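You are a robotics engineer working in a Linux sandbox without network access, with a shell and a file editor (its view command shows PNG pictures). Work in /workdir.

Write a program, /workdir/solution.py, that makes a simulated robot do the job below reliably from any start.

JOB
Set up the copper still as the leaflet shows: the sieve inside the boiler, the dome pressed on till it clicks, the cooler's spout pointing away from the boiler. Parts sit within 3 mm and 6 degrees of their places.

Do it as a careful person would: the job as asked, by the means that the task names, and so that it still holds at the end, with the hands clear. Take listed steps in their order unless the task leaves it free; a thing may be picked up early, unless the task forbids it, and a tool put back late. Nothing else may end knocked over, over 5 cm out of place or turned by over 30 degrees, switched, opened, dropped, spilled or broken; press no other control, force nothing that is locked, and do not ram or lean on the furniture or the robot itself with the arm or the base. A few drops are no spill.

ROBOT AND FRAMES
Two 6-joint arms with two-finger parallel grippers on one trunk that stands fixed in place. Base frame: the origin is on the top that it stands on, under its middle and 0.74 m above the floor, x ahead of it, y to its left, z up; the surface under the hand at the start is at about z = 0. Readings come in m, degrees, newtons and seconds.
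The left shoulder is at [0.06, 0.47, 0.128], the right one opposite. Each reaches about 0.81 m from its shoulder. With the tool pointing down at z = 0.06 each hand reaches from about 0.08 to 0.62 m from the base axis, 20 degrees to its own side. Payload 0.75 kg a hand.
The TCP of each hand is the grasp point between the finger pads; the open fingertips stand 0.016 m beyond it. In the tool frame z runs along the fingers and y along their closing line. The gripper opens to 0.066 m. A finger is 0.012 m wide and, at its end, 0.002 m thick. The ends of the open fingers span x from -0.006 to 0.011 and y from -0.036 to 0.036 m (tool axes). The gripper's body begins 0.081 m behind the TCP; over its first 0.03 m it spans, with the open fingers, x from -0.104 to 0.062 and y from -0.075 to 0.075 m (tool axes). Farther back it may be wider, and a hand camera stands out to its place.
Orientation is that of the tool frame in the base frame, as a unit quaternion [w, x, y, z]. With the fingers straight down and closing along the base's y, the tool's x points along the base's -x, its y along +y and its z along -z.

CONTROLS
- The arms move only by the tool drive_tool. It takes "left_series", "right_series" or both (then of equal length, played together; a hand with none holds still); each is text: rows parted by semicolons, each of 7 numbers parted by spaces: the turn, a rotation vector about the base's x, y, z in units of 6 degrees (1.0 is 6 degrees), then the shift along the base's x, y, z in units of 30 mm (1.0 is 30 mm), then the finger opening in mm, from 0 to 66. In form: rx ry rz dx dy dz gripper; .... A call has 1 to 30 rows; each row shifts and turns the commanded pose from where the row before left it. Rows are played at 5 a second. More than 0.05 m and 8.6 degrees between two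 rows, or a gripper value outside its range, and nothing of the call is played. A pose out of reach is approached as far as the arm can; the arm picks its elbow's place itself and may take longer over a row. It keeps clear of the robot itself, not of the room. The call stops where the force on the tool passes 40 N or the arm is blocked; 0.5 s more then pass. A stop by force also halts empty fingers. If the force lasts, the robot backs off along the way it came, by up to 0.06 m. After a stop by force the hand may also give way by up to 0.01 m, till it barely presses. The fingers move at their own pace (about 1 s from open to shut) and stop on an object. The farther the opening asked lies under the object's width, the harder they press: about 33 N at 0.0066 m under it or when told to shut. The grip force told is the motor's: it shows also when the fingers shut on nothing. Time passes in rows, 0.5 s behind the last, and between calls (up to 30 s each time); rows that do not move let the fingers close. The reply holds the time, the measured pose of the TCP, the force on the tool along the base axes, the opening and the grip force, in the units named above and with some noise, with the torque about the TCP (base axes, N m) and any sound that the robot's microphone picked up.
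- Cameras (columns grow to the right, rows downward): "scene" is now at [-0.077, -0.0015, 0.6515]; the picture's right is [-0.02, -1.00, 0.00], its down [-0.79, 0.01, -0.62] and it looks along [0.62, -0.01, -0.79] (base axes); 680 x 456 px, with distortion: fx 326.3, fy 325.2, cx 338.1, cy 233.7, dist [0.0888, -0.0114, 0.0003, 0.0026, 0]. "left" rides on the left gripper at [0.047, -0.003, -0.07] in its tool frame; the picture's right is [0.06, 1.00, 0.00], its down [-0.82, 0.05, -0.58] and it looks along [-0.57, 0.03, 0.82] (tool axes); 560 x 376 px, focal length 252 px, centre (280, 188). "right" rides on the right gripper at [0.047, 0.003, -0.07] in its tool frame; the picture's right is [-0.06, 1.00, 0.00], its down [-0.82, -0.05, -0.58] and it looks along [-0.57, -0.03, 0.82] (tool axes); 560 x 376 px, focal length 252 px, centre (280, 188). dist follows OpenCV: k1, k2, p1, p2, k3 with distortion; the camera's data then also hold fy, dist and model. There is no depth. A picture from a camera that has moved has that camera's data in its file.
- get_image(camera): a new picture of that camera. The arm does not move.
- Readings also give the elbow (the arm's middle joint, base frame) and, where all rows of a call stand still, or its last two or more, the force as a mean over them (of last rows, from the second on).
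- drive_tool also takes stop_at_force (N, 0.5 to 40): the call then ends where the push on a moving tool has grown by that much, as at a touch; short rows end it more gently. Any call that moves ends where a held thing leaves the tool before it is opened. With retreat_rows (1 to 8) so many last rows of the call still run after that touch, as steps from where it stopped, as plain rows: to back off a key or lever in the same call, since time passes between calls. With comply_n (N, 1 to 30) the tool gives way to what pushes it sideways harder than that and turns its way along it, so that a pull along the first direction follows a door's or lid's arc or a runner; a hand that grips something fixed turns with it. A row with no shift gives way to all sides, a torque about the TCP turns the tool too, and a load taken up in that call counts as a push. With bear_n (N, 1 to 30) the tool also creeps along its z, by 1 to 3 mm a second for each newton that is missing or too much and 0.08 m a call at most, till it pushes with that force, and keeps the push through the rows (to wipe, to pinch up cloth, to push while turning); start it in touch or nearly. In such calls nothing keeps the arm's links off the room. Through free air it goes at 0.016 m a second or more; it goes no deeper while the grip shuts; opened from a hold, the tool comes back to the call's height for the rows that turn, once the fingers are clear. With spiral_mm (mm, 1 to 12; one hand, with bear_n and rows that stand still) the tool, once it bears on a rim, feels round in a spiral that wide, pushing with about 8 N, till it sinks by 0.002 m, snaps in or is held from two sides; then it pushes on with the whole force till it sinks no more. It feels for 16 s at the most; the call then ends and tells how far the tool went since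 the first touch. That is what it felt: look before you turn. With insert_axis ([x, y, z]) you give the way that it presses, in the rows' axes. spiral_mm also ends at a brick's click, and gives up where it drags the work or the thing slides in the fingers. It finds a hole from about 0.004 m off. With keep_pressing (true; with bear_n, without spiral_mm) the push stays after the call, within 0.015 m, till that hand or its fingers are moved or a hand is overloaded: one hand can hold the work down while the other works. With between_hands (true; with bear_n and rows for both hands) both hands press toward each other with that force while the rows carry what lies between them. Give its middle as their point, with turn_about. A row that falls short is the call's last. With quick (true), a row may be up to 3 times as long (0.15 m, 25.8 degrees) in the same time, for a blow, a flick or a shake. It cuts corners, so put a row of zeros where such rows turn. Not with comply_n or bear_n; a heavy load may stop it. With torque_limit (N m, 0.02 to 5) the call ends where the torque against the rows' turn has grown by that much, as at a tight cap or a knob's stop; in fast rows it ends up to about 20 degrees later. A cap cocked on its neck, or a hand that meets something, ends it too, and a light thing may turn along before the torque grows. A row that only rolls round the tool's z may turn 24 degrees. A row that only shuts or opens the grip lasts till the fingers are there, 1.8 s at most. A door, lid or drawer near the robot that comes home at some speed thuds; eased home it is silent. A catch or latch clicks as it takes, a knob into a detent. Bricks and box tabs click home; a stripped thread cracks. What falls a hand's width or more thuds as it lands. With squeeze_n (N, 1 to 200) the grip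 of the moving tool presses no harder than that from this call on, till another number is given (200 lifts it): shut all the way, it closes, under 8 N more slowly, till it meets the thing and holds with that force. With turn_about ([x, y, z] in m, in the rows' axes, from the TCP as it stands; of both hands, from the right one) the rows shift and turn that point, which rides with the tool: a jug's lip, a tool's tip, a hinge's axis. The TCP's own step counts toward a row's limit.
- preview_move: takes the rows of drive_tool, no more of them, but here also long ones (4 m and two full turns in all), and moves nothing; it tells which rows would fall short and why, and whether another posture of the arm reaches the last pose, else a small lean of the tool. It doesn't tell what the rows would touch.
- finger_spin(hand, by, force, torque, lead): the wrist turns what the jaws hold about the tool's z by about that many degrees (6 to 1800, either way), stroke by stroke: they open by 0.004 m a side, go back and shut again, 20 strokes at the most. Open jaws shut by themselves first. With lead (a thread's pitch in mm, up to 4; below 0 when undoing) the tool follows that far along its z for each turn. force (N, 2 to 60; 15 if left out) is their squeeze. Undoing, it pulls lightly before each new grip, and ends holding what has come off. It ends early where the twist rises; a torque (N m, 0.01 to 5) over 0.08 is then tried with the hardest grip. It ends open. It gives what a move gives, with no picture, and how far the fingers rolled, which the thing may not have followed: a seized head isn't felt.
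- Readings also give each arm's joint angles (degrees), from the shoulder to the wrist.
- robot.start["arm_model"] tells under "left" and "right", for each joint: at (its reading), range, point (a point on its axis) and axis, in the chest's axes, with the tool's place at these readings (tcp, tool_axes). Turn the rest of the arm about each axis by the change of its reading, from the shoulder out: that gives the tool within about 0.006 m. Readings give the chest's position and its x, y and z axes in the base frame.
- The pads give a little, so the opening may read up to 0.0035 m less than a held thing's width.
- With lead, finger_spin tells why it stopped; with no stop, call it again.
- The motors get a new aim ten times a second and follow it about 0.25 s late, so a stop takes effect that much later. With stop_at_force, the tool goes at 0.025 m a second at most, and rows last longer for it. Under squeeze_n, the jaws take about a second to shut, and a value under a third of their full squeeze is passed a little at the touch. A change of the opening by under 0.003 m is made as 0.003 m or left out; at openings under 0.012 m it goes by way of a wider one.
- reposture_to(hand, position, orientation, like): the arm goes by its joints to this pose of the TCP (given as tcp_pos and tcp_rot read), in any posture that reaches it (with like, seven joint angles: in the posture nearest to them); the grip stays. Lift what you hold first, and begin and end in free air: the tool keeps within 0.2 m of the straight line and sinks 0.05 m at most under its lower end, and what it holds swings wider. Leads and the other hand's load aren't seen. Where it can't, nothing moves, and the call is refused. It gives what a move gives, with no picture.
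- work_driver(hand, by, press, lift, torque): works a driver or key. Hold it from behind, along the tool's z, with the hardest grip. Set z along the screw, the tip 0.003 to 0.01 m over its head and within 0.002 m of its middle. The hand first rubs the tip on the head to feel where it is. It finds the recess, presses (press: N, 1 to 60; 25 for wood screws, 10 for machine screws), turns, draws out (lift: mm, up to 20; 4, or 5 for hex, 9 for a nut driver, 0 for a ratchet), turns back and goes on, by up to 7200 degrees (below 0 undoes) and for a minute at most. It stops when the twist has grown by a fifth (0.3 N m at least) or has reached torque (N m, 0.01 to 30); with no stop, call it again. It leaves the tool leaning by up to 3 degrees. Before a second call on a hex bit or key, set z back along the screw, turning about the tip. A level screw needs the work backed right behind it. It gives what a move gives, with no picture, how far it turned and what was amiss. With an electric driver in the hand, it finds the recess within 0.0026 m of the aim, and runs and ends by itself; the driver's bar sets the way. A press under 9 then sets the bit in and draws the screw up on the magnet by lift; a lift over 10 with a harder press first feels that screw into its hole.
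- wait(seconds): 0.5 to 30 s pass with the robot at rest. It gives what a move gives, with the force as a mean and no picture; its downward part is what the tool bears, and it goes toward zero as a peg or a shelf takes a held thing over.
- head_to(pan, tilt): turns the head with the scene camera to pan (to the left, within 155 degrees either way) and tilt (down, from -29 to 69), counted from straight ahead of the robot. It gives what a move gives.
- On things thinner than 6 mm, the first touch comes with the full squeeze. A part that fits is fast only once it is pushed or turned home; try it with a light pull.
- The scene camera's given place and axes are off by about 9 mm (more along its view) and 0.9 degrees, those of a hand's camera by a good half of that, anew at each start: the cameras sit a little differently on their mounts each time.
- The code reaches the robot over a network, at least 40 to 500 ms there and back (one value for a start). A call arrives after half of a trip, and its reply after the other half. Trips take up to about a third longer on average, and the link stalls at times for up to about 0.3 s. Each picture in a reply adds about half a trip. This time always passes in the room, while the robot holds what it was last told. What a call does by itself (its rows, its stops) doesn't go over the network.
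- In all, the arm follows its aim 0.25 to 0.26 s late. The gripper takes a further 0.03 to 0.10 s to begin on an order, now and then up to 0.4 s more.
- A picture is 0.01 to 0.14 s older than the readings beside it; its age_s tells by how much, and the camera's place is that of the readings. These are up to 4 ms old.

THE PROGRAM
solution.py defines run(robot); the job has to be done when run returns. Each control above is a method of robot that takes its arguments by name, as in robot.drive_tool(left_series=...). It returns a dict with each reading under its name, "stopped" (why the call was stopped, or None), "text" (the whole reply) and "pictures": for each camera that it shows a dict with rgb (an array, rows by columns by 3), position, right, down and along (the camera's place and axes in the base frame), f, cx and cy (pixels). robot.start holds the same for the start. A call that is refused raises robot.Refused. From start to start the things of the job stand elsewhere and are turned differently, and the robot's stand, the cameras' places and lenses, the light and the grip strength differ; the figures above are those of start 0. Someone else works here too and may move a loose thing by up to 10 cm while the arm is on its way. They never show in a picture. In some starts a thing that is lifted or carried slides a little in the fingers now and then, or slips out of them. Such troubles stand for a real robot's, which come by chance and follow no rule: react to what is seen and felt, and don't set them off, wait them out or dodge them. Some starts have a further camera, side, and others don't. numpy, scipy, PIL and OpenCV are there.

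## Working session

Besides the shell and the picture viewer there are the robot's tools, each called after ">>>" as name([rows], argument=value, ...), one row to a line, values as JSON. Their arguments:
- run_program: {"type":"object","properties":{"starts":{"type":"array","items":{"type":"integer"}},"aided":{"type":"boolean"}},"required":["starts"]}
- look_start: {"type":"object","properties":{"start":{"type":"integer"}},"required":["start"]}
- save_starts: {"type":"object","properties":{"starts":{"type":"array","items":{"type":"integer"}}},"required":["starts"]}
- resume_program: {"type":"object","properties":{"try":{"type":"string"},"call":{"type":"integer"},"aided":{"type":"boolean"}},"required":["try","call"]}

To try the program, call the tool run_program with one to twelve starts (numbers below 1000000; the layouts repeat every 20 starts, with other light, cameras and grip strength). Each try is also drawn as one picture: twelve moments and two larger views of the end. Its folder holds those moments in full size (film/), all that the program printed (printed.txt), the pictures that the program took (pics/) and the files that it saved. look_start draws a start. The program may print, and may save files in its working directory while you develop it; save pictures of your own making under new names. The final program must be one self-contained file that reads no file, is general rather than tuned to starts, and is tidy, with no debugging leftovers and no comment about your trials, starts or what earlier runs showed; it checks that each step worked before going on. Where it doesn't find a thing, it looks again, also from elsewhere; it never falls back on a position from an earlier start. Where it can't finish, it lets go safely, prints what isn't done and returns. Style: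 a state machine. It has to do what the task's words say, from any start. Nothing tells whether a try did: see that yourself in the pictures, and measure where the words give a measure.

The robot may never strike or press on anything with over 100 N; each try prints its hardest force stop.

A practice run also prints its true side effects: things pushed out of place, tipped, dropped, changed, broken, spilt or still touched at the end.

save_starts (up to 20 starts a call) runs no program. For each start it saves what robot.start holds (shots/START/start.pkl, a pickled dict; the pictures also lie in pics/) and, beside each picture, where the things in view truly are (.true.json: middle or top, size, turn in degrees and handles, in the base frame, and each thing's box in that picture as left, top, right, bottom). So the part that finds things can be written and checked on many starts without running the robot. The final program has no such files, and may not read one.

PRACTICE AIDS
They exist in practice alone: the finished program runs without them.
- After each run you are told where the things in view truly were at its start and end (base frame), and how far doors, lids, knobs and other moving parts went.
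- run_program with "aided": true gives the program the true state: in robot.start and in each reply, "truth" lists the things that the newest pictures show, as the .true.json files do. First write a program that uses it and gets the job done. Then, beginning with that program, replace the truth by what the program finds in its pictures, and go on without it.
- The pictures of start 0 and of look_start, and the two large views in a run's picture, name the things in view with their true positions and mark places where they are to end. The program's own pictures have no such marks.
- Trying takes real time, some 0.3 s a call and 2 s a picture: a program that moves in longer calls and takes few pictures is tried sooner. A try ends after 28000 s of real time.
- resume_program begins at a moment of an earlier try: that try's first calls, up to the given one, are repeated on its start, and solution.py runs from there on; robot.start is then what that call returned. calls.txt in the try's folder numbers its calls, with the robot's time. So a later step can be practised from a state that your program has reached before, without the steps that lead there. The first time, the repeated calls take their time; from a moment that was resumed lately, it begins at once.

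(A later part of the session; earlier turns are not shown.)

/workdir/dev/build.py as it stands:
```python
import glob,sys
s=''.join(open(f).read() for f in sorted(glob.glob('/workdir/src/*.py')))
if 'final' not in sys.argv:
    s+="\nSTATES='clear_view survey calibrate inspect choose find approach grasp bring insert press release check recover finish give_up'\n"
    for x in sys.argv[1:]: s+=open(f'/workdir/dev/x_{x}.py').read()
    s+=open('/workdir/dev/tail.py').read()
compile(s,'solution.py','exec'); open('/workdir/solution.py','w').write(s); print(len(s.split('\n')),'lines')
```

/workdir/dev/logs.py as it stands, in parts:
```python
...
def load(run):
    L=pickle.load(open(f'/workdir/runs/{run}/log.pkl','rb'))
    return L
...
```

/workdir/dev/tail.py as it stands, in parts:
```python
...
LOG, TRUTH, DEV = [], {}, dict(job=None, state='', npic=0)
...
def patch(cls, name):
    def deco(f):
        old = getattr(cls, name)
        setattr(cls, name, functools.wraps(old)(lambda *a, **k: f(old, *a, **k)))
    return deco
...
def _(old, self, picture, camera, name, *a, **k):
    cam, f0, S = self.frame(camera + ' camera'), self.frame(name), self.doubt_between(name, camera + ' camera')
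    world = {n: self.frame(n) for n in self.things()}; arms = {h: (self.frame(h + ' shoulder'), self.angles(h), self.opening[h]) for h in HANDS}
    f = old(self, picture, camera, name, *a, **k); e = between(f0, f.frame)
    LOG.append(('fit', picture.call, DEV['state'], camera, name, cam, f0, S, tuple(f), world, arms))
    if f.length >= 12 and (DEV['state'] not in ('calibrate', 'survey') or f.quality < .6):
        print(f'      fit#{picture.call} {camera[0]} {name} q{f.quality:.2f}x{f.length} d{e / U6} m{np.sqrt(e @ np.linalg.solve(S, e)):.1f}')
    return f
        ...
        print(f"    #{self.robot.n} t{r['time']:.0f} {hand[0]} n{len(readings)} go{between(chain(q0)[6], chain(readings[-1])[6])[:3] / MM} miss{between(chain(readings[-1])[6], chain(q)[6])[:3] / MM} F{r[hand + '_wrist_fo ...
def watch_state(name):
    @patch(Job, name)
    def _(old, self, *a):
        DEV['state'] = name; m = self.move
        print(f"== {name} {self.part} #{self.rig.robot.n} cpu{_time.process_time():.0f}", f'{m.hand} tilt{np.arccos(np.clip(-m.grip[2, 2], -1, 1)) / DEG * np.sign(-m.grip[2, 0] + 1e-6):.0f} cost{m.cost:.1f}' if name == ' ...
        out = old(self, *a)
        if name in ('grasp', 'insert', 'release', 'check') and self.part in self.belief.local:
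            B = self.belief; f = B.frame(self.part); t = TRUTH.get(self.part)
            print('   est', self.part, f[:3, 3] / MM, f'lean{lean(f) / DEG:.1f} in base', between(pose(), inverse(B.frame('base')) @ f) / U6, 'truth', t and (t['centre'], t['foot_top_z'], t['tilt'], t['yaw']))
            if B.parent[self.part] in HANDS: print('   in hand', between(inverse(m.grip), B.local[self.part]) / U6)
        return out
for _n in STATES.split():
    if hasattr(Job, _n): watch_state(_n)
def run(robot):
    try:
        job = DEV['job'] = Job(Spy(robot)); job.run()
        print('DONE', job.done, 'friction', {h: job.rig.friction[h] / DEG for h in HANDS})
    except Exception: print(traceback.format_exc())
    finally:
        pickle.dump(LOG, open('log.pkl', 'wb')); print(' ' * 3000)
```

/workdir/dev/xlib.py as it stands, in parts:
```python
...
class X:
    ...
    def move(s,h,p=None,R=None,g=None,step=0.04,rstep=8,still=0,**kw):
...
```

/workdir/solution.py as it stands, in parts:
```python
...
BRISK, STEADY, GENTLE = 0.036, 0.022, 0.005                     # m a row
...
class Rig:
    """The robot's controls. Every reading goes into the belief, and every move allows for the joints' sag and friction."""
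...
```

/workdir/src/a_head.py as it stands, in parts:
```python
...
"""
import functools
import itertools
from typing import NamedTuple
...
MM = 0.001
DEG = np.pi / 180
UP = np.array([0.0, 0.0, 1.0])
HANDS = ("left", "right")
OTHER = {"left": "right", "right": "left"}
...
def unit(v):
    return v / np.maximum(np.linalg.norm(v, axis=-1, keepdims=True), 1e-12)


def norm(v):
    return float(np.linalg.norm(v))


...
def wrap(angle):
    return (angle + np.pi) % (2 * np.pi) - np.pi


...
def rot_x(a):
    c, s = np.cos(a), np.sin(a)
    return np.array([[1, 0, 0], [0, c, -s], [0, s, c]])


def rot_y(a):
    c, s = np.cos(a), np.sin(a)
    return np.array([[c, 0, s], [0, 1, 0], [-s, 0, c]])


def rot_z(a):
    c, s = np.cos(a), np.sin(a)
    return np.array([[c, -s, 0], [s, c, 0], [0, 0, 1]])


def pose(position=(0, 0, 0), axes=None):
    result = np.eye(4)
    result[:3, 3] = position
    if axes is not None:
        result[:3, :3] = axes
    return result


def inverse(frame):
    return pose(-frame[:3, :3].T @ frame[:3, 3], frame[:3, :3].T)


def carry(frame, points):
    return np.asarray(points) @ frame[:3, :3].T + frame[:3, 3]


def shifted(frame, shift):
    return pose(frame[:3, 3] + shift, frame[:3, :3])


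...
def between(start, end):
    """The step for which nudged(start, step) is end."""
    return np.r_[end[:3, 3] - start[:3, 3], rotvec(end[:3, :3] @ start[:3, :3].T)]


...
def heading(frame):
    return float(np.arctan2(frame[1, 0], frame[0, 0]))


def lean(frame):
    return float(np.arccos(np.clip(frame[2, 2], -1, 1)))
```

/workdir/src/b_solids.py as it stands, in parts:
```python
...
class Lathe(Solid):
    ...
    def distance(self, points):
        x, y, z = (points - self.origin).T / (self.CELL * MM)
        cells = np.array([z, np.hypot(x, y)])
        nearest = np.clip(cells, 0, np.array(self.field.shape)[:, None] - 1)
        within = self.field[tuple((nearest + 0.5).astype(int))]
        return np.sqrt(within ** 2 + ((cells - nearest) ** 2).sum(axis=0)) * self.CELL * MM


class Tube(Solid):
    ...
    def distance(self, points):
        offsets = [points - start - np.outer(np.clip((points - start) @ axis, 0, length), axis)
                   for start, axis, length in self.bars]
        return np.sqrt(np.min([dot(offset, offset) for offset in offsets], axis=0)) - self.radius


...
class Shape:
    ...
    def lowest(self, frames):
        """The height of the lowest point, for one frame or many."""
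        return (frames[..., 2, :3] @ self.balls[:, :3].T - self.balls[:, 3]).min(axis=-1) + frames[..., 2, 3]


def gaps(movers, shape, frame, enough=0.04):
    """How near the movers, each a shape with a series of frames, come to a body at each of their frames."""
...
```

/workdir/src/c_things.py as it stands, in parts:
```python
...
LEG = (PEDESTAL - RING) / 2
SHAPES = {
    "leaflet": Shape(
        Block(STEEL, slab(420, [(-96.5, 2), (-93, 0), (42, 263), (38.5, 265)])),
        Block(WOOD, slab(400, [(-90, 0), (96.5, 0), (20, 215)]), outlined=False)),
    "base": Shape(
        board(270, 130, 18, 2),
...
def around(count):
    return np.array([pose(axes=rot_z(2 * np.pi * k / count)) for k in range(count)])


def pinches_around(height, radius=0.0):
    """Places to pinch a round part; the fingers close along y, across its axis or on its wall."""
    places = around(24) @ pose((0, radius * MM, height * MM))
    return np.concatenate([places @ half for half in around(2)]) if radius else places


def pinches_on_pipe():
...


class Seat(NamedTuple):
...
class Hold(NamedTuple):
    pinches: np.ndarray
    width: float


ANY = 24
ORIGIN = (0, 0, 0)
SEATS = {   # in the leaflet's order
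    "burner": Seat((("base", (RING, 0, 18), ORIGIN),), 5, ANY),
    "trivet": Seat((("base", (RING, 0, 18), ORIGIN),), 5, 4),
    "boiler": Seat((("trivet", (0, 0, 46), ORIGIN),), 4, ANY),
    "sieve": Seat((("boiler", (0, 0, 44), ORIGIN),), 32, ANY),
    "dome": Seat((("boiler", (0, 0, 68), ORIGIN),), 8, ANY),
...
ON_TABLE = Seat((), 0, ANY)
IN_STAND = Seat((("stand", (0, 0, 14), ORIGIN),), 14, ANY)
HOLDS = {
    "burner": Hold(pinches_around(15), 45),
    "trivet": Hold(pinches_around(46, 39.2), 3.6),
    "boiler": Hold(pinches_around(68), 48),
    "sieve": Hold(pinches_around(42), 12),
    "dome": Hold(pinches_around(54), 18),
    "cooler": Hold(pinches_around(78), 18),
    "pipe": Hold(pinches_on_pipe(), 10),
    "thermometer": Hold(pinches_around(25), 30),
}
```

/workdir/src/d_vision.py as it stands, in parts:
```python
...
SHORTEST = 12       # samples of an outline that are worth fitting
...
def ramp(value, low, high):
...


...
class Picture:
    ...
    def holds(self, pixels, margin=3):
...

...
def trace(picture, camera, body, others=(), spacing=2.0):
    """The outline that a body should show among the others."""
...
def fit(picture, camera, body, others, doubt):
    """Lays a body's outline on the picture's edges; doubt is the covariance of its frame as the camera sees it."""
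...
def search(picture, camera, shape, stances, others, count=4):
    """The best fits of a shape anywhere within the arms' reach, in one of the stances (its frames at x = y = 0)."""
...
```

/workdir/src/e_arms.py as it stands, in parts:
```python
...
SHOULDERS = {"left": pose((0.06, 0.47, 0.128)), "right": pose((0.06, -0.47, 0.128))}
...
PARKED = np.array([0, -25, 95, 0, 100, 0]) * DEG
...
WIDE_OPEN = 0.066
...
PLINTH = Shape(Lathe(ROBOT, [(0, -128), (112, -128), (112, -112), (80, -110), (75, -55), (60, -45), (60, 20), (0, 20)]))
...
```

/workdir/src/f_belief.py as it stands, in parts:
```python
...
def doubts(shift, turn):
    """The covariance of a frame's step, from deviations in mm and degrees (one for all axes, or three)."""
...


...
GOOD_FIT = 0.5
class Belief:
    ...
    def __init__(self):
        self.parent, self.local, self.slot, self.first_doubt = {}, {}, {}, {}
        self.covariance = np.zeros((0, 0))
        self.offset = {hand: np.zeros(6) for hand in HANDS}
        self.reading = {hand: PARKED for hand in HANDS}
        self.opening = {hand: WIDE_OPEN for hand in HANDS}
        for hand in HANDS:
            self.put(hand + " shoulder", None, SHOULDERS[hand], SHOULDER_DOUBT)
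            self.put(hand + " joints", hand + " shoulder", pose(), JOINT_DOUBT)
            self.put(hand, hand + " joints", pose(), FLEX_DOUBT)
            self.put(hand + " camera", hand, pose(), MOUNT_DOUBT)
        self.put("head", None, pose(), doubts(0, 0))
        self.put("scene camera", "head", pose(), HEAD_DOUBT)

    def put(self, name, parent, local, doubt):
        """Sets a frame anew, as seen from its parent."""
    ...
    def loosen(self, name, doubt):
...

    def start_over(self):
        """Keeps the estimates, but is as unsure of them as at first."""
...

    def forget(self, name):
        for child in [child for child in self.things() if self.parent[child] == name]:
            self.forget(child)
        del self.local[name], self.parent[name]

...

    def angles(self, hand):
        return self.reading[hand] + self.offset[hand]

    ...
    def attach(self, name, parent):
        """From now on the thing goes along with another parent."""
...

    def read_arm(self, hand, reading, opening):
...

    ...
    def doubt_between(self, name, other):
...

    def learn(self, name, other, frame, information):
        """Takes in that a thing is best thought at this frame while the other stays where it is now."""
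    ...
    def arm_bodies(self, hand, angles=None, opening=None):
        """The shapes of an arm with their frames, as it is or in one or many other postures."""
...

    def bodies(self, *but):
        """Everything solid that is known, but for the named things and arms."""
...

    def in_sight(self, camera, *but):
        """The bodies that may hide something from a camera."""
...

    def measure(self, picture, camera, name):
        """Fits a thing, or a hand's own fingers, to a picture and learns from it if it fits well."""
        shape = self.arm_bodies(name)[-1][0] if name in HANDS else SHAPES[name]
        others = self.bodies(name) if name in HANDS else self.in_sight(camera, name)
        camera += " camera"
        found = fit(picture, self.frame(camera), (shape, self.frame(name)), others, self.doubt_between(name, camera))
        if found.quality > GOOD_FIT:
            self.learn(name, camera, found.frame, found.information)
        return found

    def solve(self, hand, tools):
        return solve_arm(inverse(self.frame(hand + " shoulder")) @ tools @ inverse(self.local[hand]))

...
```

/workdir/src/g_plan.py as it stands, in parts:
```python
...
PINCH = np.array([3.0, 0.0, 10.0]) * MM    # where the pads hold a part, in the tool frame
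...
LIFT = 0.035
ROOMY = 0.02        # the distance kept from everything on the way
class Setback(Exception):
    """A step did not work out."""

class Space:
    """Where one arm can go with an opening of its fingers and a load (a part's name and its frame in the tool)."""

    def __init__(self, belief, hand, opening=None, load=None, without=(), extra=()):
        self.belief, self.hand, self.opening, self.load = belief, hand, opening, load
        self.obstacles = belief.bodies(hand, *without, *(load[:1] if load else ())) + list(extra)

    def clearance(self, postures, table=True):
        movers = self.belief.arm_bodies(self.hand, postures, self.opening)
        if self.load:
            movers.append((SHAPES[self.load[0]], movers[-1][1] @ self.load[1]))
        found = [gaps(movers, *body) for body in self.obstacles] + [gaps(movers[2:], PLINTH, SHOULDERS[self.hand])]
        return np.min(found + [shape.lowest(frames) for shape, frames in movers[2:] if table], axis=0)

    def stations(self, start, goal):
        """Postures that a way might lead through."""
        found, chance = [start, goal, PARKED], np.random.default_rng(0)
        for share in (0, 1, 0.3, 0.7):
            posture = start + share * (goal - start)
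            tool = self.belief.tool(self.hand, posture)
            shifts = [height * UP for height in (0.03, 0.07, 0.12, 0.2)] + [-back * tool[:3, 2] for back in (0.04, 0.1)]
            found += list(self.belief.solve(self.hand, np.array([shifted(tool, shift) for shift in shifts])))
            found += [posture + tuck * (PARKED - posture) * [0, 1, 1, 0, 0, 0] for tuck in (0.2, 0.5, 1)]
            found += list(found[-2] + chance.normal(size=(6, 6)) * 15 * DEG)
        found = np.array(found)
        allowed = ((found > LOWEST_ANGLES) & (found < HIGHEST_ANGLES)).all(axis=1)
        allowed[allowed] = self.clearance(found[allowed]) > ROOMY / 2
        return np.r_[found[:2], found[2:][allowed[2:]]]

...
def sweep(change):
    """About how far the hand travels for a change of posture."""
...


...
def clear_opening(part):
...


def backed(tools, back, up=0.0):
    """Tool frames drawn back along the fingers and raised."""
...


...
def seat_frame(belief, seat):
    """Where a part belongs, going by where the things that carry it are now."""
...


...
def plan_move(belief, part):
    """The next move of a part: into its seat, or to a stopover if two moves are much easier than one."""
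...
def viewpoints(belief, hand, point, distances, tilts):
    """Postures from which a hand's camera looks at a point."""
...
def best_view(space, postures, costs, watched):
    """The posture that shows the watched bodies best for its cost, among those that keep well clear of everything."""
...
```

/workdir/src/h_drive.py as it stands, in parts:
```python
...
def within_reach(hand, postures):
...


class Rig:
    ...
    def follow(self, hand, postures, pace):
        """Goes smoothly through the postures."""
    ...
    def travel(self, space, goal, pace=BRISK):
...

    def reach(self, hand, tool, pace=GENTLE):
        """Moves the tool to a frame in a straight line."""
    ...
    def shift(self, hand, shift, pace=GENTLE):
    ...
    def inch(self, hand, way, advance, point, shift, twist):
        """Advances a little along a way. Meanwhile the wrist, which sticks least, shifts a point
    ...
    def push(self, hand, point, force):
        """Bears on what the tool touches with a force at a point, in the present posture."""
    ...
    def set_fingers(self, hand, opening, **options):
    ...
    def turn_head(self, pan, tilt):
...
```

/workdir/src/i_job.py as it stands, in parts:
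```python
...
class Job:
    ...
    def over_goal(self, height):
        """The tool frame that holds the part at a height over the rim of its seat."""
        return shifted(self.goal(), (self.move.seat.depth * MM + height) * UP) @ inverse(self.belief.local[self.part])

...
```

```bash
cd /workdir; git init -q 2>/dev/null; cat > dev/ed.py <<'E'
def sub(f,a,b):
    f='/workdir/'+f; s=open(f).read(); assert s.count(a)==1,(f,a,s.count(a)); open(f,'w').write(s.replace(a,b))
def cut(f,a,b,new):
    f='/workdir/'+f; s=open(f).read(); i=s.index(a); j=s.index(b,i+1) if b else len(s); open(f,'w').write(s[:i]+new+s[j:])
E
cd dev; python - <<'E'
from ed import *
f='src/c_things.py'
sub(f,"    width: float\n","    width: float\n    weight: float   # N\n")
cut(f,'HOLDS = {',None,'''HOLDS = {
    "burner": Hold(pinches_around(15), 45, 1.0),
    "trivet": Hold(pinches_around(46, 39.2), 3.6, 1.3),
    "boiler": Hold(pinches_around(68), 48, 3.0),
    "sieve": Hold(pinches_around(42), 12, 0.3),
    "dome": Hold(pinches_around(54), 18, 0.9),
    "cooler": Hold(pinches_around(78), 18, 2.0),
    "pipe": Hold(pinches_on_pipe(), 10, 0.7),
    "thermometer": Hold(pinches_around(25), 30, 0.2),
}
PERIODS = {"leaflet": 360, "base": 360, "rest": 360, "stand": 90, "trivet": 90, "cooler": 360, "pipe": 360}


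def headings(name, pitch=15):
    """Turns about its own axis that show a thing differently."""
    return np.array([pose(axes=rot_z(angle * DEG)) for angle in range(0, PERIODS.get(name, 1), pitch)])


def upright_stances(name):
    return pose((0, 0, 14 * MM * (name == "pipe"))) @ headings(name, 120 if name == "cooler" else 15)


def fallen_stances(name):
    """The frames in which a part may come to lie on the table."""
    shape = SHAPES[name]
    section = np.c_[np.linalg.norm(shape.balls[:, :2], axis=1), shape.balls[:, 2]][shape.balls[:, 3] == 0]
    hull = ConvexHull(np.r_[section, section * [-1, 1]].round(5))
    wide = np.linalg.norm(np.diff(hull.points[hull.simplices], axis=1)[:, 0], axis=1) > 9 * MM
    leans = [np.arctan2(abs(out), -up) for out, up, _ in hull.equations[wide] if out > -1e-6 and up > -0.8]
    turns = [rot_x(np.pi / 2), rot_x(-np.pi / 2)] if name == "pipe" else [rot_y(-angle) for angle in leans]
    frames = [pose(-shape.lowest(pose(axes=turn)) * UP, turn) for turn in turns]
    return np.concatenate([(headings(name) if frame[2, 2] < -0.999 else around(18)) @ frame for frame in frames])
''')
sub(f,'''IN_STAND = Seat((("stand", (0, 0, 14), ORIGIN),), 14, ANY)
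''','''IN_STAND = Seat((("stand", (0, 0, 14), ORIGIN),), 14, ANY)
IN_REST = Seat((("rest", (-LEG, 0, 59), (-LEG, 0, 45)), ("rest", (LEG, 0, 14), (LEG, 0, 0))), 14, 1)
''')
f='src/f_belief.py'
sub(f,"        self.covariance = np.zeros((0, 0))\n","        self.covariance, self.lost = np.zeros((0, 0)), set(SHAPES)\n")
cut(f,"    def forget(","    def angles(",'''    def knows(self, name):
        return name is None or name not in self.lost and self.knows(self.parent[name])

    def things(self):
        return [name for name in SHAPES if self.knows(name)]

    def held(self, hand):
        return next((name for name in self.things() if self.parent[name] == hand), None)

''')
cut(f,"    def measure(","    def solve(",'''    def measure(self, picture, camera, name, slack=None):
        """Fits a thing, or a hand's own fingers, to a picture and learns from it if it fits well.
        Slack is how far the thing may have slipped on its parent, should that fit clearly better."""
        shape = self.arm_bodies(name)[-1][0] if name in HANDS else SHAPES[name]
        others = self.bodies(name) if name in HANDS else self.in_sight(camera, name)
        camera += " camera"
        attempt = functools.partial(fit, picture, self.frame(camera), (shape, self.frame(name)), others)
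        found = attempt(self.doubt_between(name, camera))
        if slack is not None and found.length >= SHORTEST and found.quality < 0.9:
            self.loosen(name, slack)
            slipped = attempt(self.doubt_between(name, camera))
            if slipped.quality > max(found.quality, GOOD_FIT) + 0.1:
                found = slipped
            else:
                self.loosen(name, -slack)
        if found.quality > GOOD_FIT:
            self.learn(name, camera, found.frame, found.information)
        return found

    def measure_all(self, picture, camera, names):
        """Fits several things, beginning with one that most of the others then agree with."""
        before, trials = copy.deepcopy(vars(self)), []
        lengths = {name: len(trace(picture, self.frame(camera + " camera"), (SHAPES[name], self.frame(name)))) for name in names}
        shown = sorted((name for name in names if lengths[name] >= SHORTEST), key=lambda name: -lengths[name] * (name != "leaflet"))
        for first in range(min(3, max(1, len(shown)))):
            vars(self).update(copy.deepcopy(before))
            fits = {name: self.measure(picture, camera, name) for name in shown[first:] + shown[:first]}
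            trials.append((sum(ramp(found.quality, 0.4, 0.7) for found in fits.values()), fits, dict(vars(self))))
            if trials[-1][0] > 0.6 * sum(found.length >= SHORTEST for found in fits.values()):
                break
        _, fits, state = max(trials, key=lambda trial: trial[0])
        vars(self).update(state)
        return {name: found.quality for name, found in fits.items() if found.length > max(20, 0.5 * lengths[name])}

''')
sub('src/a_head.py',"import functools\n","import collections\nimport copy\nimport functools\n")
f='src/g_plan.py'
cut(f,"class Space:","    def stations(",'''class Space:
    """Where one arm can go with what it holds."""

    def __init__(self, belief, hand, opening=None, without=(), extra=(), floor=0.0):
        self.belief, self.hand, self.opening, self.floor = belief, hand, opening, floor
        self.load = belief.held(hand)
        self.obstacles = belief.bodies(hand, self.load, *without) + list(extra)

    def clearance(self, postures):
        movers = self.belief.arm_bodies(self.hand, postures, self.opening)
        if self.load:
            movers.append((SHAPES[self.load], movers[-1][1] @ self.belief.local[self.load]))
        found = [gaps(movers, *body) for body in self.obstacles] + [gaps(movers[2:], PLINTH, SHOULDERS[self.hand])]
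        return np.min(found + [shape.lowest(frames) - self.floor for shape, frames in movers[2:]], axis=0)

''')
E
cd ..; git mv src/i_job.py src/j_job.py 2>/dev/null || mv src/i_job.py src/j_job.py
cat > src/i_look.py <<'E'


# ---------------------------------------------------------------- finding things

SURE_FIT = 0.68
ABOVE_ALL = 0.11    # no loose thing stands higher
STANDING_DOUBT = doubts((20, 20, 0.2), (0.1, 0.1, 10))
FALLEN_DOUBT = doubts((20, 20, 5), 8)
NUDGE_DOUBT = doubts((4, 4, 0), (0, 0, 3))
SLIDE_DOUBT = doubts((4, 1, 4), (3, 8, 3))
BY_SIZE = sorted(SHAPES, key=lambda name: -SHAPES[name].radius)


class Lookout:
    """Finds the things and keeps the belief true to what the cameras show."""

    def __init__(self, rig):
        self.rig, self.belief = rig, rig.belief
        self.unturned = set()   # things whose heading isn't settled
        self.fallen = set()     # parts that may not be upright
        self.refuted = []       # things and the places where a close look didn't find them

    def missing(self):
        return [name for name in BY_SIZE if name in self.belief.lost]

    def loose(self):
        return [name for name in self.belief.things() if self.belief.parent[name] is None]

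    def lose(self, name):
        self.belief.lost.add(name)
        self.refuted.append((name, self.belief.frame(name)[:3, 3]))

    def look(self, camera, *names):
        """Measures the named things in a new picture."""
        picture, fits = self.rig.picture(camera), {}
        for name in names:
            slack = SLIDE_DOUBT if self.belief.parent[name] in HANDS else NUDGE_DOUBT
            fits[name] = self.belief.measure(picture, camera, name, slack)
        return fits

    def review(self, camera, searching=True):
        """Checks the loose things in a new picture, and searches it for those that aren't where they were."""
        picture = self.rig.picture(camera)
        if camera in HANDS:
            self.belief.measure(picture, camera, camera)
        qualities = self.belief.measure_all(picture, camera, self.loose())
        for name in BY_SIZE if searching else ():
            quality = qualities.get(name, 1)
            if quality < 0.3 and camera in HANDS and name != "leaflet":
                self.lose(name)
            if quality < GOOD_FIT or name in self.belief.lost:
                self.find(picture, camera, name)
        for name in self.unturned.intersection(self.loose()):
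            self.turn(picture, camera, name)
        return picture

    def find(self, picture, camera, name):
        belief, shape = self.belief, SHAPES[name]
        stances = np.concatenate([upright_stances(name)] + ([fallen_stances(name)] if name in self.fallen else []))
        fits = search(picture, belief.frame(camera + " camera"), shape, stances, belief.in_sight(camera, name))
        fits = [found for found in fits if found.quality > SURE_FIT and self.is_vacant(name, found.frame)]
        if fits:
            doubted = [place for other, place in self.refuted if other == name]
            best = max(fits, key=lambda found: found.quality - 0.2 * any(norm(found.frame[:3, 3] - place) < 0.015 for place in doubted))
            belief.put(name, None, best.frame, FALLEN_DOUBT if name in self.fallen else STANDING_DOUBT)
            belief.lost.discard(name)
            belief.measure(picture, camera, name)
            if name in ("rest", "trivet", "cooler"):
                self.unturned.add(name)

    def is_vacant(self, name, frame):
        """Whether no other thing takes up that place."""
        points = carry(frame, (SHAPES[name].balls[:, :3] + SHAPES[name].middle) / 2)
        others = [other for other in self.belief.things() if other != name and {name, other} != {"pipe", "rest"}]
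        return all(np.mean(SHAPES[other].distance(carry(inverse(self.belief.frame(other)), points)) < MM) < 0.2 for other in others)

    def turn(self, picture, camera, name):
        """Settles a thing's heading if one fits the picture clearly best."""
        belief, frame = self.belief, self.belief.frame(name)
        turns = around(2) if name == "rest" else headings(name)
        spin = np.diag(np.zeros(6))
        spin[3:, 3:] = np.outer(frame[:3, 2], frame[:3, 2]) * (6 * DEG) ** 2
        eye, others, doubt = belief.frame(camera + " camera"), belief.in_sight(camera, name), belief.doubt_between(name, camera + " camera")
        fits = [fit(picture, eye, (SHAPES[name], turned), others, doubt + spin) for turned in frame @ turns]
        scores = np.array([found.length * (found.quality - GOOD_FIT) for found in fits])
        best, period = fits[scores.argmax()], PERIODS[name] * DEG
        apart = np.array([wrap(heading(inverse(best.frame) @ found.frame) * 2 * np.pi / period) for found in fits]) * period / (2 * np.pi)
        margin = scores.max() - scores[np.abs(apart) > 20 * DEG].max(initial=0)
        if margin > 3:
            belief.local[name] = frame @ pose(axes=rot_z(heading(inverse(frame) @ best.frame)))
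            belief.loosen(name, spin)
            belief.measure(picture, camera, name)
        if margin > 8 and camera in HANDS:
            self.unturned.discard(name)
        return margin

    def park(self, hand):
        if sweep(self.belief.reading[hand] - PARKED) > 0.03:
            self.rig.travel(Space(self.belief, hand), PARKED + self.belief.offset[hand])

    def scan(self):
        """Looks over the table with the head, to the sides too if something is missing."""
        self.review("scene")
        if self.missing():
            for pan in (28, -28, 0):
                self.rig.turn_head(pan, 55)
                self.review("scene")

    def visit(self, hand, points, distances, visited, watched=()):
        """Brings a hand's camera over one of the points, in a posture unlike those visited. Tells whether there was one."""
        postures = np.concatenate([viewpoints(self.belief, hand, point, distances, (-20, 0, 20, 40)) for point in points])
        novelty = np.full(len(postures), 5.0)
        for other in visited:
            novelty = np.minimum(novelty, np.linalg.norm((postures - other) * [2, 2, 1.5, 1.2, 1.2, 0.5], axis=1))
        space = Space(self.belief, hand, floor=ABOVE_ALL)
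        posture = best_view(space, postures, -novelty, watched)
        if posture is not None:
            self.rig.grip[hand] = WIDE_OPEN
            self.rig.travel(space, posture)
            visited.append(posture)
        return posture is not None

    def calibrate(self):
        """Looks at the things from several postures of each arm, which tells how far the arms are from their readings."""
        belief, records = self.belief, []
        for hand in HANDS:
            points = [belief.frame(name)[:3, 3] for name in self.loose() if name != "leaflet"]
            points = [(2 * point + np.mean(points, axis=0)) / 3 for point in points]
            visited = []
            while len(visited) < 6 and self.visit(hand, points if visited else [np.mean(points, axis=0)],
                                                  (0.26, 0.33) if visited else (0.35,), visited):
                records.append((hand, self.review(hand, searching=len(visited) > 2), dict(belief.reading)))
            self.park(hand)
        records.append(("scene", self.rig.picture("scene"), dict(belief.reading)))
        belief.start_over()
        for camera, picture, readings in records:
            for hand in HANDS:
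                belief.read_arm(hand, readings[hand], WIDE_OPEN)
            if camera in HANDS:
                belief.measure(picture, camera, camera)
            belief.measure_all(picture, camera, self.loose())

    def comb(self, hands):
        """Looks down on the table with the hands' cameras till everything is found and its heading is settled."""
        for hand in hands:
            visited, side = [], np.sign(SHOULDERS[hand][1, 3])
            for name in 2 * self.loose():
                body = SHAPES[name], self.belief.frame(name)
                if name in self.unturned and self.visit(hand, [body[1][:3, 3]], (0.24, 0.3), visited, [body]):
                    self.review(hand)
            for x, y in ((0.5, 0.1), (0.52, 0.33), (0.25, 0.3), (0.22, 0.05)):
                if set(self.missing()) - {"leaflet"} and self.visit(hand, [(x, side * y, 0)], (0.3, 0.36), visited):
                    self.review(hand)
            self.park(hand)
E
cat > src/j_job.py <<'E'


# ---------------------------------------------------------------- the job

MOST_SETBACKS = 8   # with one part


class Job:
    """The state machine. Each state is a method that returns the next state; a setback leads to `recover`."""

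    def __init__(self, robot):
        self.rig = Rig(robot)
        self.belief, self.lookout = self.rig.belief, Lookout(self.rig)
        self.done, self.setbacks, self.calibrated = [], collections.Counter(), False
        self.part, self.move, self.way_back, self.helper = None, None, None, None

    def run(self):
        state = self.clear_view
        while state:
            try:
                state = state()
            except (Setback, self.rig.robot.Refused) as setback:
                print(f"Setback: {setback}")
                self.setbacks[self.part] += 1
                state = self.recover if self.setbacks[self.part] <= MOST_SETBACKS + 3 else self.report

    # ---- states

    def clear_view(self):
        for hand in HANDS:
            posture = self.belief.angles(hand)
            raised = posture + np.array([0, -20, 10, 0, 0, 0]) * DEG
            for goal in (raised, np.r_[posture[0], PARKED[1:]], PARKED):
                self.rig.follow(hand, [goal], BRISK)
        self.rig.turn_head(0, 55)
        return self.survey

    def survey(self):
        lookout, free = self.lookout, [hand for hand in HANDS if not self.belief.held(hand)]
        for hand in sorted(free, key=lambda hand: hand != self.helper):
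            lookout.park(hand)
        lookout.scan()
        if not self.calibrated and len(lookout.loose()) > 3:
            return self.calibrate
        lookout.comb(free)
        return self.choose

    def calibrate(self):
        self.lookout.calibrate()
        self.calibrated = True
        return self.survey

    def choose(self):
        self.part = next((part for part in SEATS if part not in self.done), None)
        if self.part is None or self.setbacks[self.part] > MOST_SETBACKS:
            return self.withdraw
        for name in ("base", self.part):
            if not self.belief.knows(name):
                self.lookout.fallen.update({name} & set(SEATS))
                raise Setback(f"the {name} is not to be seen")
        if self.holding():
            return self.bring
        self.move = plan_move(self.belief, self.part)
        return self.approach

    def approach(self):
        belief, rig, part, hand = self.belief, self.rig, self.part, self.move.hand
        rig.grip[hand] = clear_opening(part)
        rig.travel(Space(belief, hand), belief.solve(hand, backed(self.at_part(), 0.05, 0.04)))
        self.spot()
        for back in (0.03, 0.015):
            rig.reach(hand, backed(self.at_part(), back), 2 * GENTLE)
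            self.spot()
        self.close_in(0.015)
        self.close_in(0)
        self.spot()
        self.close_in(0)
        return self.grasp

    def grasp(self):
        belief, rig, part, hand = self.belief, self.rig, self.part, self.move.hand
        source = self.source()
        self.way_back = self.move._replace(goal=belief.frame(part), seat=source)
        rig.set_fingers(hand, 0.0)
        if not -3.5 * MM < belief.opening[hand] - HOLDS[part].width * MM < 3 * MM or belief.opening[hand] < MM:
            raise Setback(f"the fingers did not close on the {part}")
        belief.loosen(part, doubts((1, 1, 0.2), 1))
        belief.attach(part, hand)
        self.lookout.look(hand, part)
        rig.load[hand] = HOLDS[part].weight
        rig.shift(hand, (LIFT + source.depth * MM) * UP)
        belief.loosen(part, HELD_DOUBT)
        self.lookout.look(hand, part)
        return self.bring

    def bring(self):
        belief, hand = self.belief, self.move.hand
        self.rig.travel(Space(belief, hand), belief.solve(hand, self.over_goal(LIFT)), STEADY)
        self.call_helper()
        for height in (0.02, 0.008):
            self.watch()
            self.rig.reach(hand, self.over_goal(height))
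        self.watch()
        return self.insert

    def insert(self):
        self.lower()
        self.rig.load[self.move.hand] = 0
        self.bear(3)
        self.watch()
        if not self.sits(extra_height=4 * MM * self.clicks()):
            raise Setback(f"the {self.part} did not sink into its place")
        return self.press if self.clicks() else self.release

    def press(self):
        for force in (7, 12, 17, 22, 27, 32):
            self.bear(force)
            if "click" in self.rig.reply["text"]:
                return self.release
        raise Setback(f"the {self.part} did not click")

    def release(self):
        belief, part, seat = self.belief, self.part, self.move.seat
        self.bear(0)
        belief.attach(part, seat.mates[0][0] if seat is SEATS[part] else None)
        belief.loosen(part, doubts(1.5, 2))
        self.let_go()
        return self.check

    def check(self):
        for camera in (self.helper, self.move.hand):
            self.lookout.look(camera, *self.carriers(), self.part)
        if self.move.seat is SEATS[self.part]:
            if not self.sits():
                raise Setback(f"the {self.part} does not sit in its place")
            self.done.append(self.part)
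        return self.survey

    def recover(self):
        belief, part = self.belief, self.part
        if self.holding() and belief.opening[self.move.hand] < 0.4 * HOLDS[part].width * MM:
            belief.lost.add(part)
            self.lookout.fallen.add(part)
        if self.holding():
            self.rig.load[self.move.hand] = HOLDS[part].weight
            if Space(belief, self.move.hand).clearance(belief.angles(self.move.hand)[None])[0] < ROOMY / 2:
                self.rig.shift(self.move.hand, LIFT * UP)
        elif self.move:
            self.let_go()
        return self.survey

    def withdraw(self):
        if self.holding():
            self.move = self.way_back
            return self.bring
        return self.report

    def report(self):
        left = [part for part in SEATS if part not in self.done]
        print("Not in place: " + ", ".join(left) + "." if left else "The still is set up.")

    # ---- taking a part

    def holding(self):
        return self.move is not None and self.belief.held(self.move.hand) is not None

    def at_part(self):
        return self.belief.frame(self.part) @ self.move.grip

    def source(self):
        """The seat that the part is taken out of."""
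        for seat in (SEATS[self.part], IN_REST, IN_STAND):
            if all(self.belief.knows(name) for name, _, _ in seat.mates):
                if norm(between(seat_frame(self.belief, seat), self.belief.frame(self.part))[:3]) < 0.012:
                    return seat
        return ON_TABLE

    def spot(self):
        self.belief.loosen(self.part, doubts((1, 1, 0), (0, 0, 0.5)))
        if self.lookout.look(self.move.hand, self.part)[self.part].quality < GOOD_FIT:
            self.lookout.lose(self.part)
            raise Setback(f"the {self.part} is not where it was")

    def close_in(self, back):
        """Centres the open fingers on the part, so far back from where they hold it."""
        for _ in range(10):
            tool, goal = self.belief.frame(self.move.hand), backed(self.at_part(), back)
            off, way = carry(goal, PINCH) - carry(tool, PINCH), tool[:3, 2]
            if norm(np.cross(off, way)) < 0.7 * MM and off @ way < MM:
                break
            self.rig.inch(self.move.hand, way, np.clip(0.8 * off @ way, 0, 5 * MM), carry(tool, PINCH), 0.8 * off,
                          0.5 * between(tool, goal)[3:] @ way)

    def let_go(self):
        hand = self.move.hand
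        self.rig.load[hand] = 0
        self.rig.set_fingers(hand, max(self.rig.grip[hand], clear_opening(self.part)))
        tool = self.belief.frame(hand)
        self.rig.reach(hand, backed(tool, 0.03))
        self.rig.reach(hand, backed(tool, 0.05, 0.04), 2 * GENTLE)

    # ---- setting a part down

    def clicks(self):
        return self.move.seat is SEATS["dome"]

    def carriers(self):
        """The things that bear the part in its seat, from the table up."""
        names = set()
        for name, _, _ in self.move.seat.mates:
            while name:
                names.add(name)
                name = self.belief.parent[name]
        return [name for name in SHAPES if name in names]

    def goal(self):
        seat = self.move.seat
        if not seat.mates:
            return self.move.goal
        frames = seat_frame(self.belief, seat) @ around(seat.spins)
        return min(frames, key=lambda frame: norm(between(frame, self.move.goal)[3:]))

    def over_goal(self, height):
        """The tool frame that holds the part at a height over the rim of its seat."""
        return shifted(self.goal(), (self.move.seat.depth * MM + height) * UP) @ inverse(self.belief.local[self.part])

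    def misfit(self):
        """The part's mating points, the way from each to its place, and the turn that is still wanted."""
        seat, frame, goal = self.move.seat, self.belief.frame(self.part), self.goal()
        points = np.array([own for _, _, own in seat.mates] or [ORIGIN]) * MM
        twist = wrap(heading(goal) - heading(frame)) * (seat.spins < ANY)
        return carry(frame, points), carry(goal, points) - carry(frame, points), twist

    def sits(self, extra_height=0.0):
        _, off, twist = self.misfit()
        tilt = lean(inverse(self.goal()) @ self.belief.frame(self.part))
        aside = np.linalg.norm(off[:, :2], axis=1).max() * bool(self.move.seat.mates)
        return aside < 3 * MM and -off[:, 2].min() < 2.5 * MM + extra_height and max(tilt, abs(twist)) < 6 * DEG

    def call_helper(self):
        """Brings the other hand's camera to where it sees the part and its seat from the side."""
        belief, part, hand, other = self.belief, self.part, self.move.hand, OTHER[self.move.hand]
        low = self.over_goal(0)
        space = Space(belief, other, extra=belief.arm_bodies(hand, within_reach(hand, belief.solve(hand, low))))
        point = carry(self.goal(), SHAPES[part].middle * [0, 0, 0.6])
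        postures = viewpoints(belief, other, point, (0.16, 0.2, 0.26, 0.34), (25, 40, 55))
        eyes = (belief.tool(other, postures) @ belief.local[other + " camera"])[:, :3, 3] - point
        costs = 8 * np.linalg.norm(eyes, axis=1) + 1.5 * (1 - (unit(eyes) @ low[:3, 1]) ** 2)
        watched = [(SHAPES[name], belief.frame(name)) for name in (part, *(mate[0] for mate in self.move.seat.mates))]
        posture = best_view(space, postures, costs, watched)
        self.helper = "scene" if posture is None else other
        if posture is not None:
            self.rig.grip[other] = WIDE_OPEN
            self.rig.travel(space, posture)

    def watch(self):
        """Measures the held part and what is to bear it, with both cameras."""
        self.belief.loosen(self.part, HELD_DOUBT)
        names = [*self.carriers(), self.part]
        fits = [self.lookout.look(camera, *names) for camera in (self.helper, self.move.hand)]
        if max(found[names[0]].quality for found in fits) < GOOD_FIT:
            if names[0] != self.part:
                self.lookout.lose(names[0])
            raise Setback(f"the {names[0]} is not where it was")

    def lower(self):
        """Lowers the part, lining it up over the rim, till it bears on something."""
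        stalled, trims = 0.0, 0
        for _ in range(50):
            points, off, twist = self.misfit()
            over_rim = -off[:, 2].max() - self.move.seat.depth * MM
            aside = np.linalg.norm(off[:, :2], axis=1).max()
            trimming = 0 < over_rim < 3 * MM and aside > (0.7 + 0.05 * trims) * MM
            advance = 0 if trimming else 2 * MM
            gain = 0.7 if over_rim > 0 else 0.5 * ramp(aside, MM, 3 * MM)
            self.rig.inch(self.move.hand, -UP, advance, points.mean(axis=0), gain * off.mean(axis=0), -gain * twist)
            trims += trimming
            stalled = max(0.0, 0.9 * stalled + advance - (points - self.misfit()[0])[:, 2].mean())
            if stalled > 4.5 * MM:
                return
        raise Setback(f"the {self.part} did not come to rest")

    def bear(self, force):
        self.rig.push(self.move.hand, carry(self.belief.frame(self.move.hand), PINCH), -force * UP)


def run(robot):
    Job(robot).run()
E
cd dev; python - <<'E'
from ed import *
sub('src/i_look.py',"SLIDE_DOUBT = doubts","HELD_DOUBT = doubts((0.5, 0.2, 0.5), (1, 2, 0.5))\nSLIDE_DOUBT = doubts")
sub('dev/build.py',"inspect choose find approach grasp bring insert press release check recover finish give_up","choose approach grasp bring insert press release check recover withdraw report")
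f='dev/tail.py'
sub(f,"def watch_state(name):",'''@patch(Lookout, 'find')
def _(old, self, picture, camera, name):
    t0 = _time.process_time(); old(self, picture, camera, name); B = self.belief; t = TRUTH.get(name)
    print(f'    find#{picture.call} {camera[0]} {name}', (B.frame(name)[:3, 3] / MM).round() if B.knows(name) else 'NONE', f'yaw{heading(B.frame(name)) / DEG:.0f} lean{lean(B.frame(name)) / DEG:.0f}' if B.knows(name) else '', t and (t['centre'], t['yaw'], t['tilt']), f'{_time.process_time() - t0:.1f}s')
@patch(Lookout, 'turn')
def _(old, self, picture, camera, name):
    m = old(self, picture, camera, name); t = TRUTH.get(name)
    print(f'    turn#{picture.call} {camera[0]} {name} margin {m} yaw{heading(self.belief.frame(name)) / DEG:.0f}', name in self.unturned, t and t['yaw'])
def watch_state(name):''')
sub(f,"""        out = old(self, *a)
        if name in ('grasp', 'insert', 'release', 'check') and self.part in self.belief.local:
""","""        try: return old(self, *a)
        finally:
          if name in ('grasp', 'insert', 'press', 'check') and self.part in self.belief.local:
""")
sub(f,"        return out\n","")
sub(f,", 'friction', {h: job.rig.friction[h] / DEG for h in HANDS})",", dict(job.setbacks), f'cpu{_time.process_time():.0f}')")
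sub(f,"f.quality < .6):","f.quality < .5):")
E
cd ..; cat > .gitignore <<'E'
runs
shots
tmp
pics
start0
__pycache__
E
git add -A >/dev/null 2>&1; git commit -qm "job with survey" 2>&1 | tail -1; python dev/build.py
```

```text
bash: line 719: git: command not found
1930 lines
```

>>> run_program(starts=[3], aided=true)

```text
start 3: the program ran to its end; ended at 875 s after 366 calls; force stops 0; side effects: none; picture: runs/011_start3/film.png
truly, at the start (base frame, m): still base middle [0.367, 0.075, 0.035], turned -90.0 degrees; spirit burner middle [0.216, 0.09, 0.018], turned -14.0 degrees; iron trivet middle [0.174, 0.29, 0.025], turned -81.0 degrees; copper boiler middle [0.502, 0.105, 0.038], turned 7.0 degrees; herb sieve middle [0.376, 0.444, 0.024], turned -74.0 degrees; copper cooler middle [0.227, -0.362, 0.042], turned -59.0 degrees; swan neck pipe middle [0.41, -0.205, 0.065], turned -100.0 degrees; still thermometer middle [0.24, -0.009, 0.014], turned 73.0 degrees; copper dome middle [0.246, -0.117, 0.03], turned -14.0 degrees; pipe rest middle [0.41, -0.205, 0.037], turned -100.0 degrees; small wooden stand middle [0.319, -0.211, 0.014], turned -90.0 degrees; leaflet middle [0.615, -0.184, 0.133], turned -87.0 degrees
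truly, at the end (base frame, m): still base middle [0.367, 0.075, 0.035], turned -90.0 degrees; spirit burner middle [0.367, 0.144, 0.036], turned -51.0 degrees; iron trivet middle [0.367, 0.145, 0.043], turned -3.0 degrees; copper boiler middle [0.367, 0.145, 0.101], turned 1.0 degrees; herb sieve middle [0.376, 0.444, 0.024], turned -74.0 degrees; copper cooler middle [0.227, -0.362, 0.042], turned -59.0 degrees; swan neck pipe middle [0.41, -0.205, 0.065], turned -100.0 degrees; still thermometer middle [0.24, -0.009, 0.014], turned 73.0 degrees; copper dome middle [0.246, -0.117, 0.03], turned -14.0 degrees; small wooden stand middle [0.319, -0.211, 0.014], turned -90.0 degrees; pipe rest middle [0.41, -0.205, 0.037], turned -100.0 degrees
```

```bash
cd /workdir; rm -f .gitignore; grep -E "find#|turn#|Setback|^==|est |DONE|Not in" runs/011_start3/printed.txt | sed -E 's/  */ /g; s/\[ /[/g' | cut -c1-170 | head -75
```

```text
== clear_view None #2 cpu0 
== survey None #9 cpu0 
 find#10 s leaflet [707. -174. 3.] yaw92 lean1 ([0.615, -0.184, 0.133], -87.0, 0) 4.5s
 find#10 s base [371. 83. 3.] yaw-91 lean1 ([0.367, 0.075, 0.035], -90.0, 0) 4.1s
 find#10 s rest [411. -198. -0.] yaw-101 lean1 ([0.41, -0.205, 0.037], -100.0, 0) 3.1s
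 find#10 s pipe [412. -199. 13.] yaw-100 lean1 ([0.41, -0.205, 0.065], -100.0, 0) 3.2s
 find#10 s cooler [219. -339. 1.] yaw-13 lean1 ([0.227, -0.362, 0.042], -59.0, 0) 0.6s
 find#10 s boiler [507. 112. 3.] yaw0 lean0 ([0.502, 0.105, 0.038], 7.0, 0) 0.2s
 find#10 s trivet [180. 300. 2.] yaw8 lean1 ([0.174, 0.29, 0.025], -81.0, 0) 2.0s
 find#10 s stand [320. -202. 1.] yaw-1 lean0 ([0.319, -0.211, 0.014], -90.0, 0) 0.5s
 find#10 s dome [249. -109. -0.] yaw0 lean0 ([0.246, -0.117, 0.03], -14.0, 0) 0.2s
 find#10 s sieve NONE ([0.376, 0.444, 0.024], -74.0, 0) 0.3s
 find#10 s burner [220. 100. 1.] yaw-0 lean0 ([0.216, 0.09, 0.018], -14.0, 0) 0.1s
 find#10 s thermometer [247. -1. -2.] yaw0 lean0 ([0.24, -0.009, 0.014], 73.0, 0) 0.2s
 turn#10 s cooler margin 3.7758807473775704 yaw-28 True -59.0
 turn#10 s rest margin 10.801258120881485 yaw-101 True -100.0
 turn#10 s trivet margin 21.616039564434445 yaw8 True -81.0
 find#12 s sieve NONE ([0.376, 0.444, 0.024], -74.0, 0) 0.3s
 turn#12 s cooler margin 0.5379573186075675 yaw-28 True -59.0
 turn#12 s rest margin 17.567983092292415 yaw-100 True -100.0
 turn#12 s trivet margin 12.865056862404884 yaw99 True -81.0
 find#14 s sieve NONE ([0.376, 0.444, 0.024], -74.0, 0) 0.3s
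 turn#14 s cooler margin 0.05348772112554201 yaw-28 True -59.0
 turn#14 s rest margin 4.3776796184842155 yaw-100 True -100.0
 turn#14 s trivet margin 28.759707691528433 yaw99 True -81.0
 find#16 s sieve NONE ([0.376, 0.444, 0.024], -74.0, 0) 0.3s
 turn#16 s cooler margin 0.6074192683614967 yaw-28 True -59.0
 turn#16 s rest margin 12.191240283946058 yaw-100 True -100.0
 turn#16 s trivet margin 19.07673788050137 yaw-171 True -81.0
== calibrate None #16 cpu23 
 turn#18 l cooler margin 1.480950141967714 yaw-27 True -59.0
 turn#18 l rest margin 28.023150040528293 yaw-99 False -100.0
 turn#18 l trivet margin 0.0 yaw-171 True -81.0
 turn#20 l cooler margin 0.07188498871206761 yaw-28 True -59.0
 turn#20 l trivet margin 72.8546020385437 yaw-171 False -81.0
 find#22 l sieve NONE ([0.376, 0.444, 0.024], -74.0, 0) 0.4s
 turn#22 l cooler margin 0.0 yaw-28 True -59.0
 find#24 l sieve NONE ([0.376, 0.444, 0.024], -74.0, 0) 0.3s
 find#24 l thermometer [-38. -184. 1.] yaw-0 lean0 ([0.24, -0.009, 0.014], 73.0, 0) 0.2s
 turn#24 l cooler margin 0.25083192627747763 yaw-28 True -59.0
 find#27 l sieve NONE ([0.376, 0.444, 0.024], -74.0, 0) 0.3s
 turn#27 l cooler margin 0.0 yaw-28 True -59.0
 find#29 l sieve NONE ([0.376, 0.444, 0.024], -74.0, 0) 0.3s
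 turn#29 l cooler margin 0.0 yaw-28 True -59.0
 turn#32 r cooler margin 0.0 yaw-28 True -59.0
 turn#34 r cooler margin 20.573321927115387 yaw-59 False -59.0
 find#37 r sieve NONE ([0.376, 0.444, 0.024], -74.0, 0) 0.2s
 find#39 r sieve NONE ([0.376, 0.444, 0.024], -74.0, 0) 0.3s
 find#41 r sieve NONE ([0.376, 0.444, 0.024], -74.0, 0) 0.3s
 find#41 r thermometer [-38. -184. 1.] yaw-0 lean0 ([0.24, -0.009, 0.014], 73.0, 0) 0.2s
 find#43 r sieve NONE ([0.376, 0.444, 0.024], -74.0, 0) 0.3s
 find#43 r thermometer NONE ([0.24, -0.009, 0.014], 73.0, 0) 0.2s
== survey None #46 cpu34 
 find#47 s sieve NONE ([0.376, 0.444, 0.024], -74.0, 0) 0.3s
 find#47 s thermometer [245. -7. -2.] yaw0 lean0 ([0.24, -0.009, 0.014], 73.0, 0) 0.2s
 find#49 s sieve NONE ([0.376, 0.444, 0.024], -74.0, 0) 0.3s
 find#51 s sieve NONE ([0.376, 0.444, 0.024], -74.0, 0) 0.3s
 find#53 s sieve NONE ([0.376, 0.444, 0.024], -74.0, 0) 0.3s
 find#55 l leaflet [618. -180. 0.] yaw-87 lean3 ([0.615, -0.184, 0.133], -87.0, 0) 2.3s
 find#55 l sieve NONE ([0.376, 0.444, 0.024], -74.0, 0) 0.2s
 find#57 l sieve NONE ([0.376, 0.444, 0.024], -74.0, 0) 0.2s
 find#59 l sieve NONE ([0.376, 0.444, 0.024], -74.0, 0) 0.3s
 find#59 l thermometer [245. -7. -2.] yaw0 lean0 ([0.24, -0.009, 0.014], 73.0, 0) 0.2s
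 find#61 l sieve NONE ([0.376, 0.444, 0.024], -74.0, 0) 0.3s
 find#61 l thermometer [245. -6. -2.] yaw0 lean0 ([0.24, -0.009, 0.014], 73.0, 0) 0.2s
 find#64 r sieve NONE ([0.376, 0.444, 0.024], -74.0, 0) 0.3s
 find#66 r sieve NONE ([0.376, 0.444, 0.024], -74.0, 0) 0.3s
 find#68 r sieve NONE ([0.376, 0.444, 0.024], -74.0, 0) 0.2s
 find#68 r thermometer [245. -7. -2.] yaw0 lean0 ([0.24, -0.009, 0.014], 73.0, 0) 0.2s
 find#70 r sieve NONE ([0.376, 0.444, 0.024], -74.0, 0) 0.3s
== choose None #71 cpu42 
== approach burner #71 cpu43 left tilt0 cost1.4
== grasp burner #86 cpu43 
 est burner [216.23 92.82 35.34] lean0.6 in base [-15.7 -151.17 34.25 0.01 -0.75 81.53] truth ([0.216, 0.091, 0.052], [0.034, 0.069], 0, -14.0)
== bring burner #90 cpu44 
```

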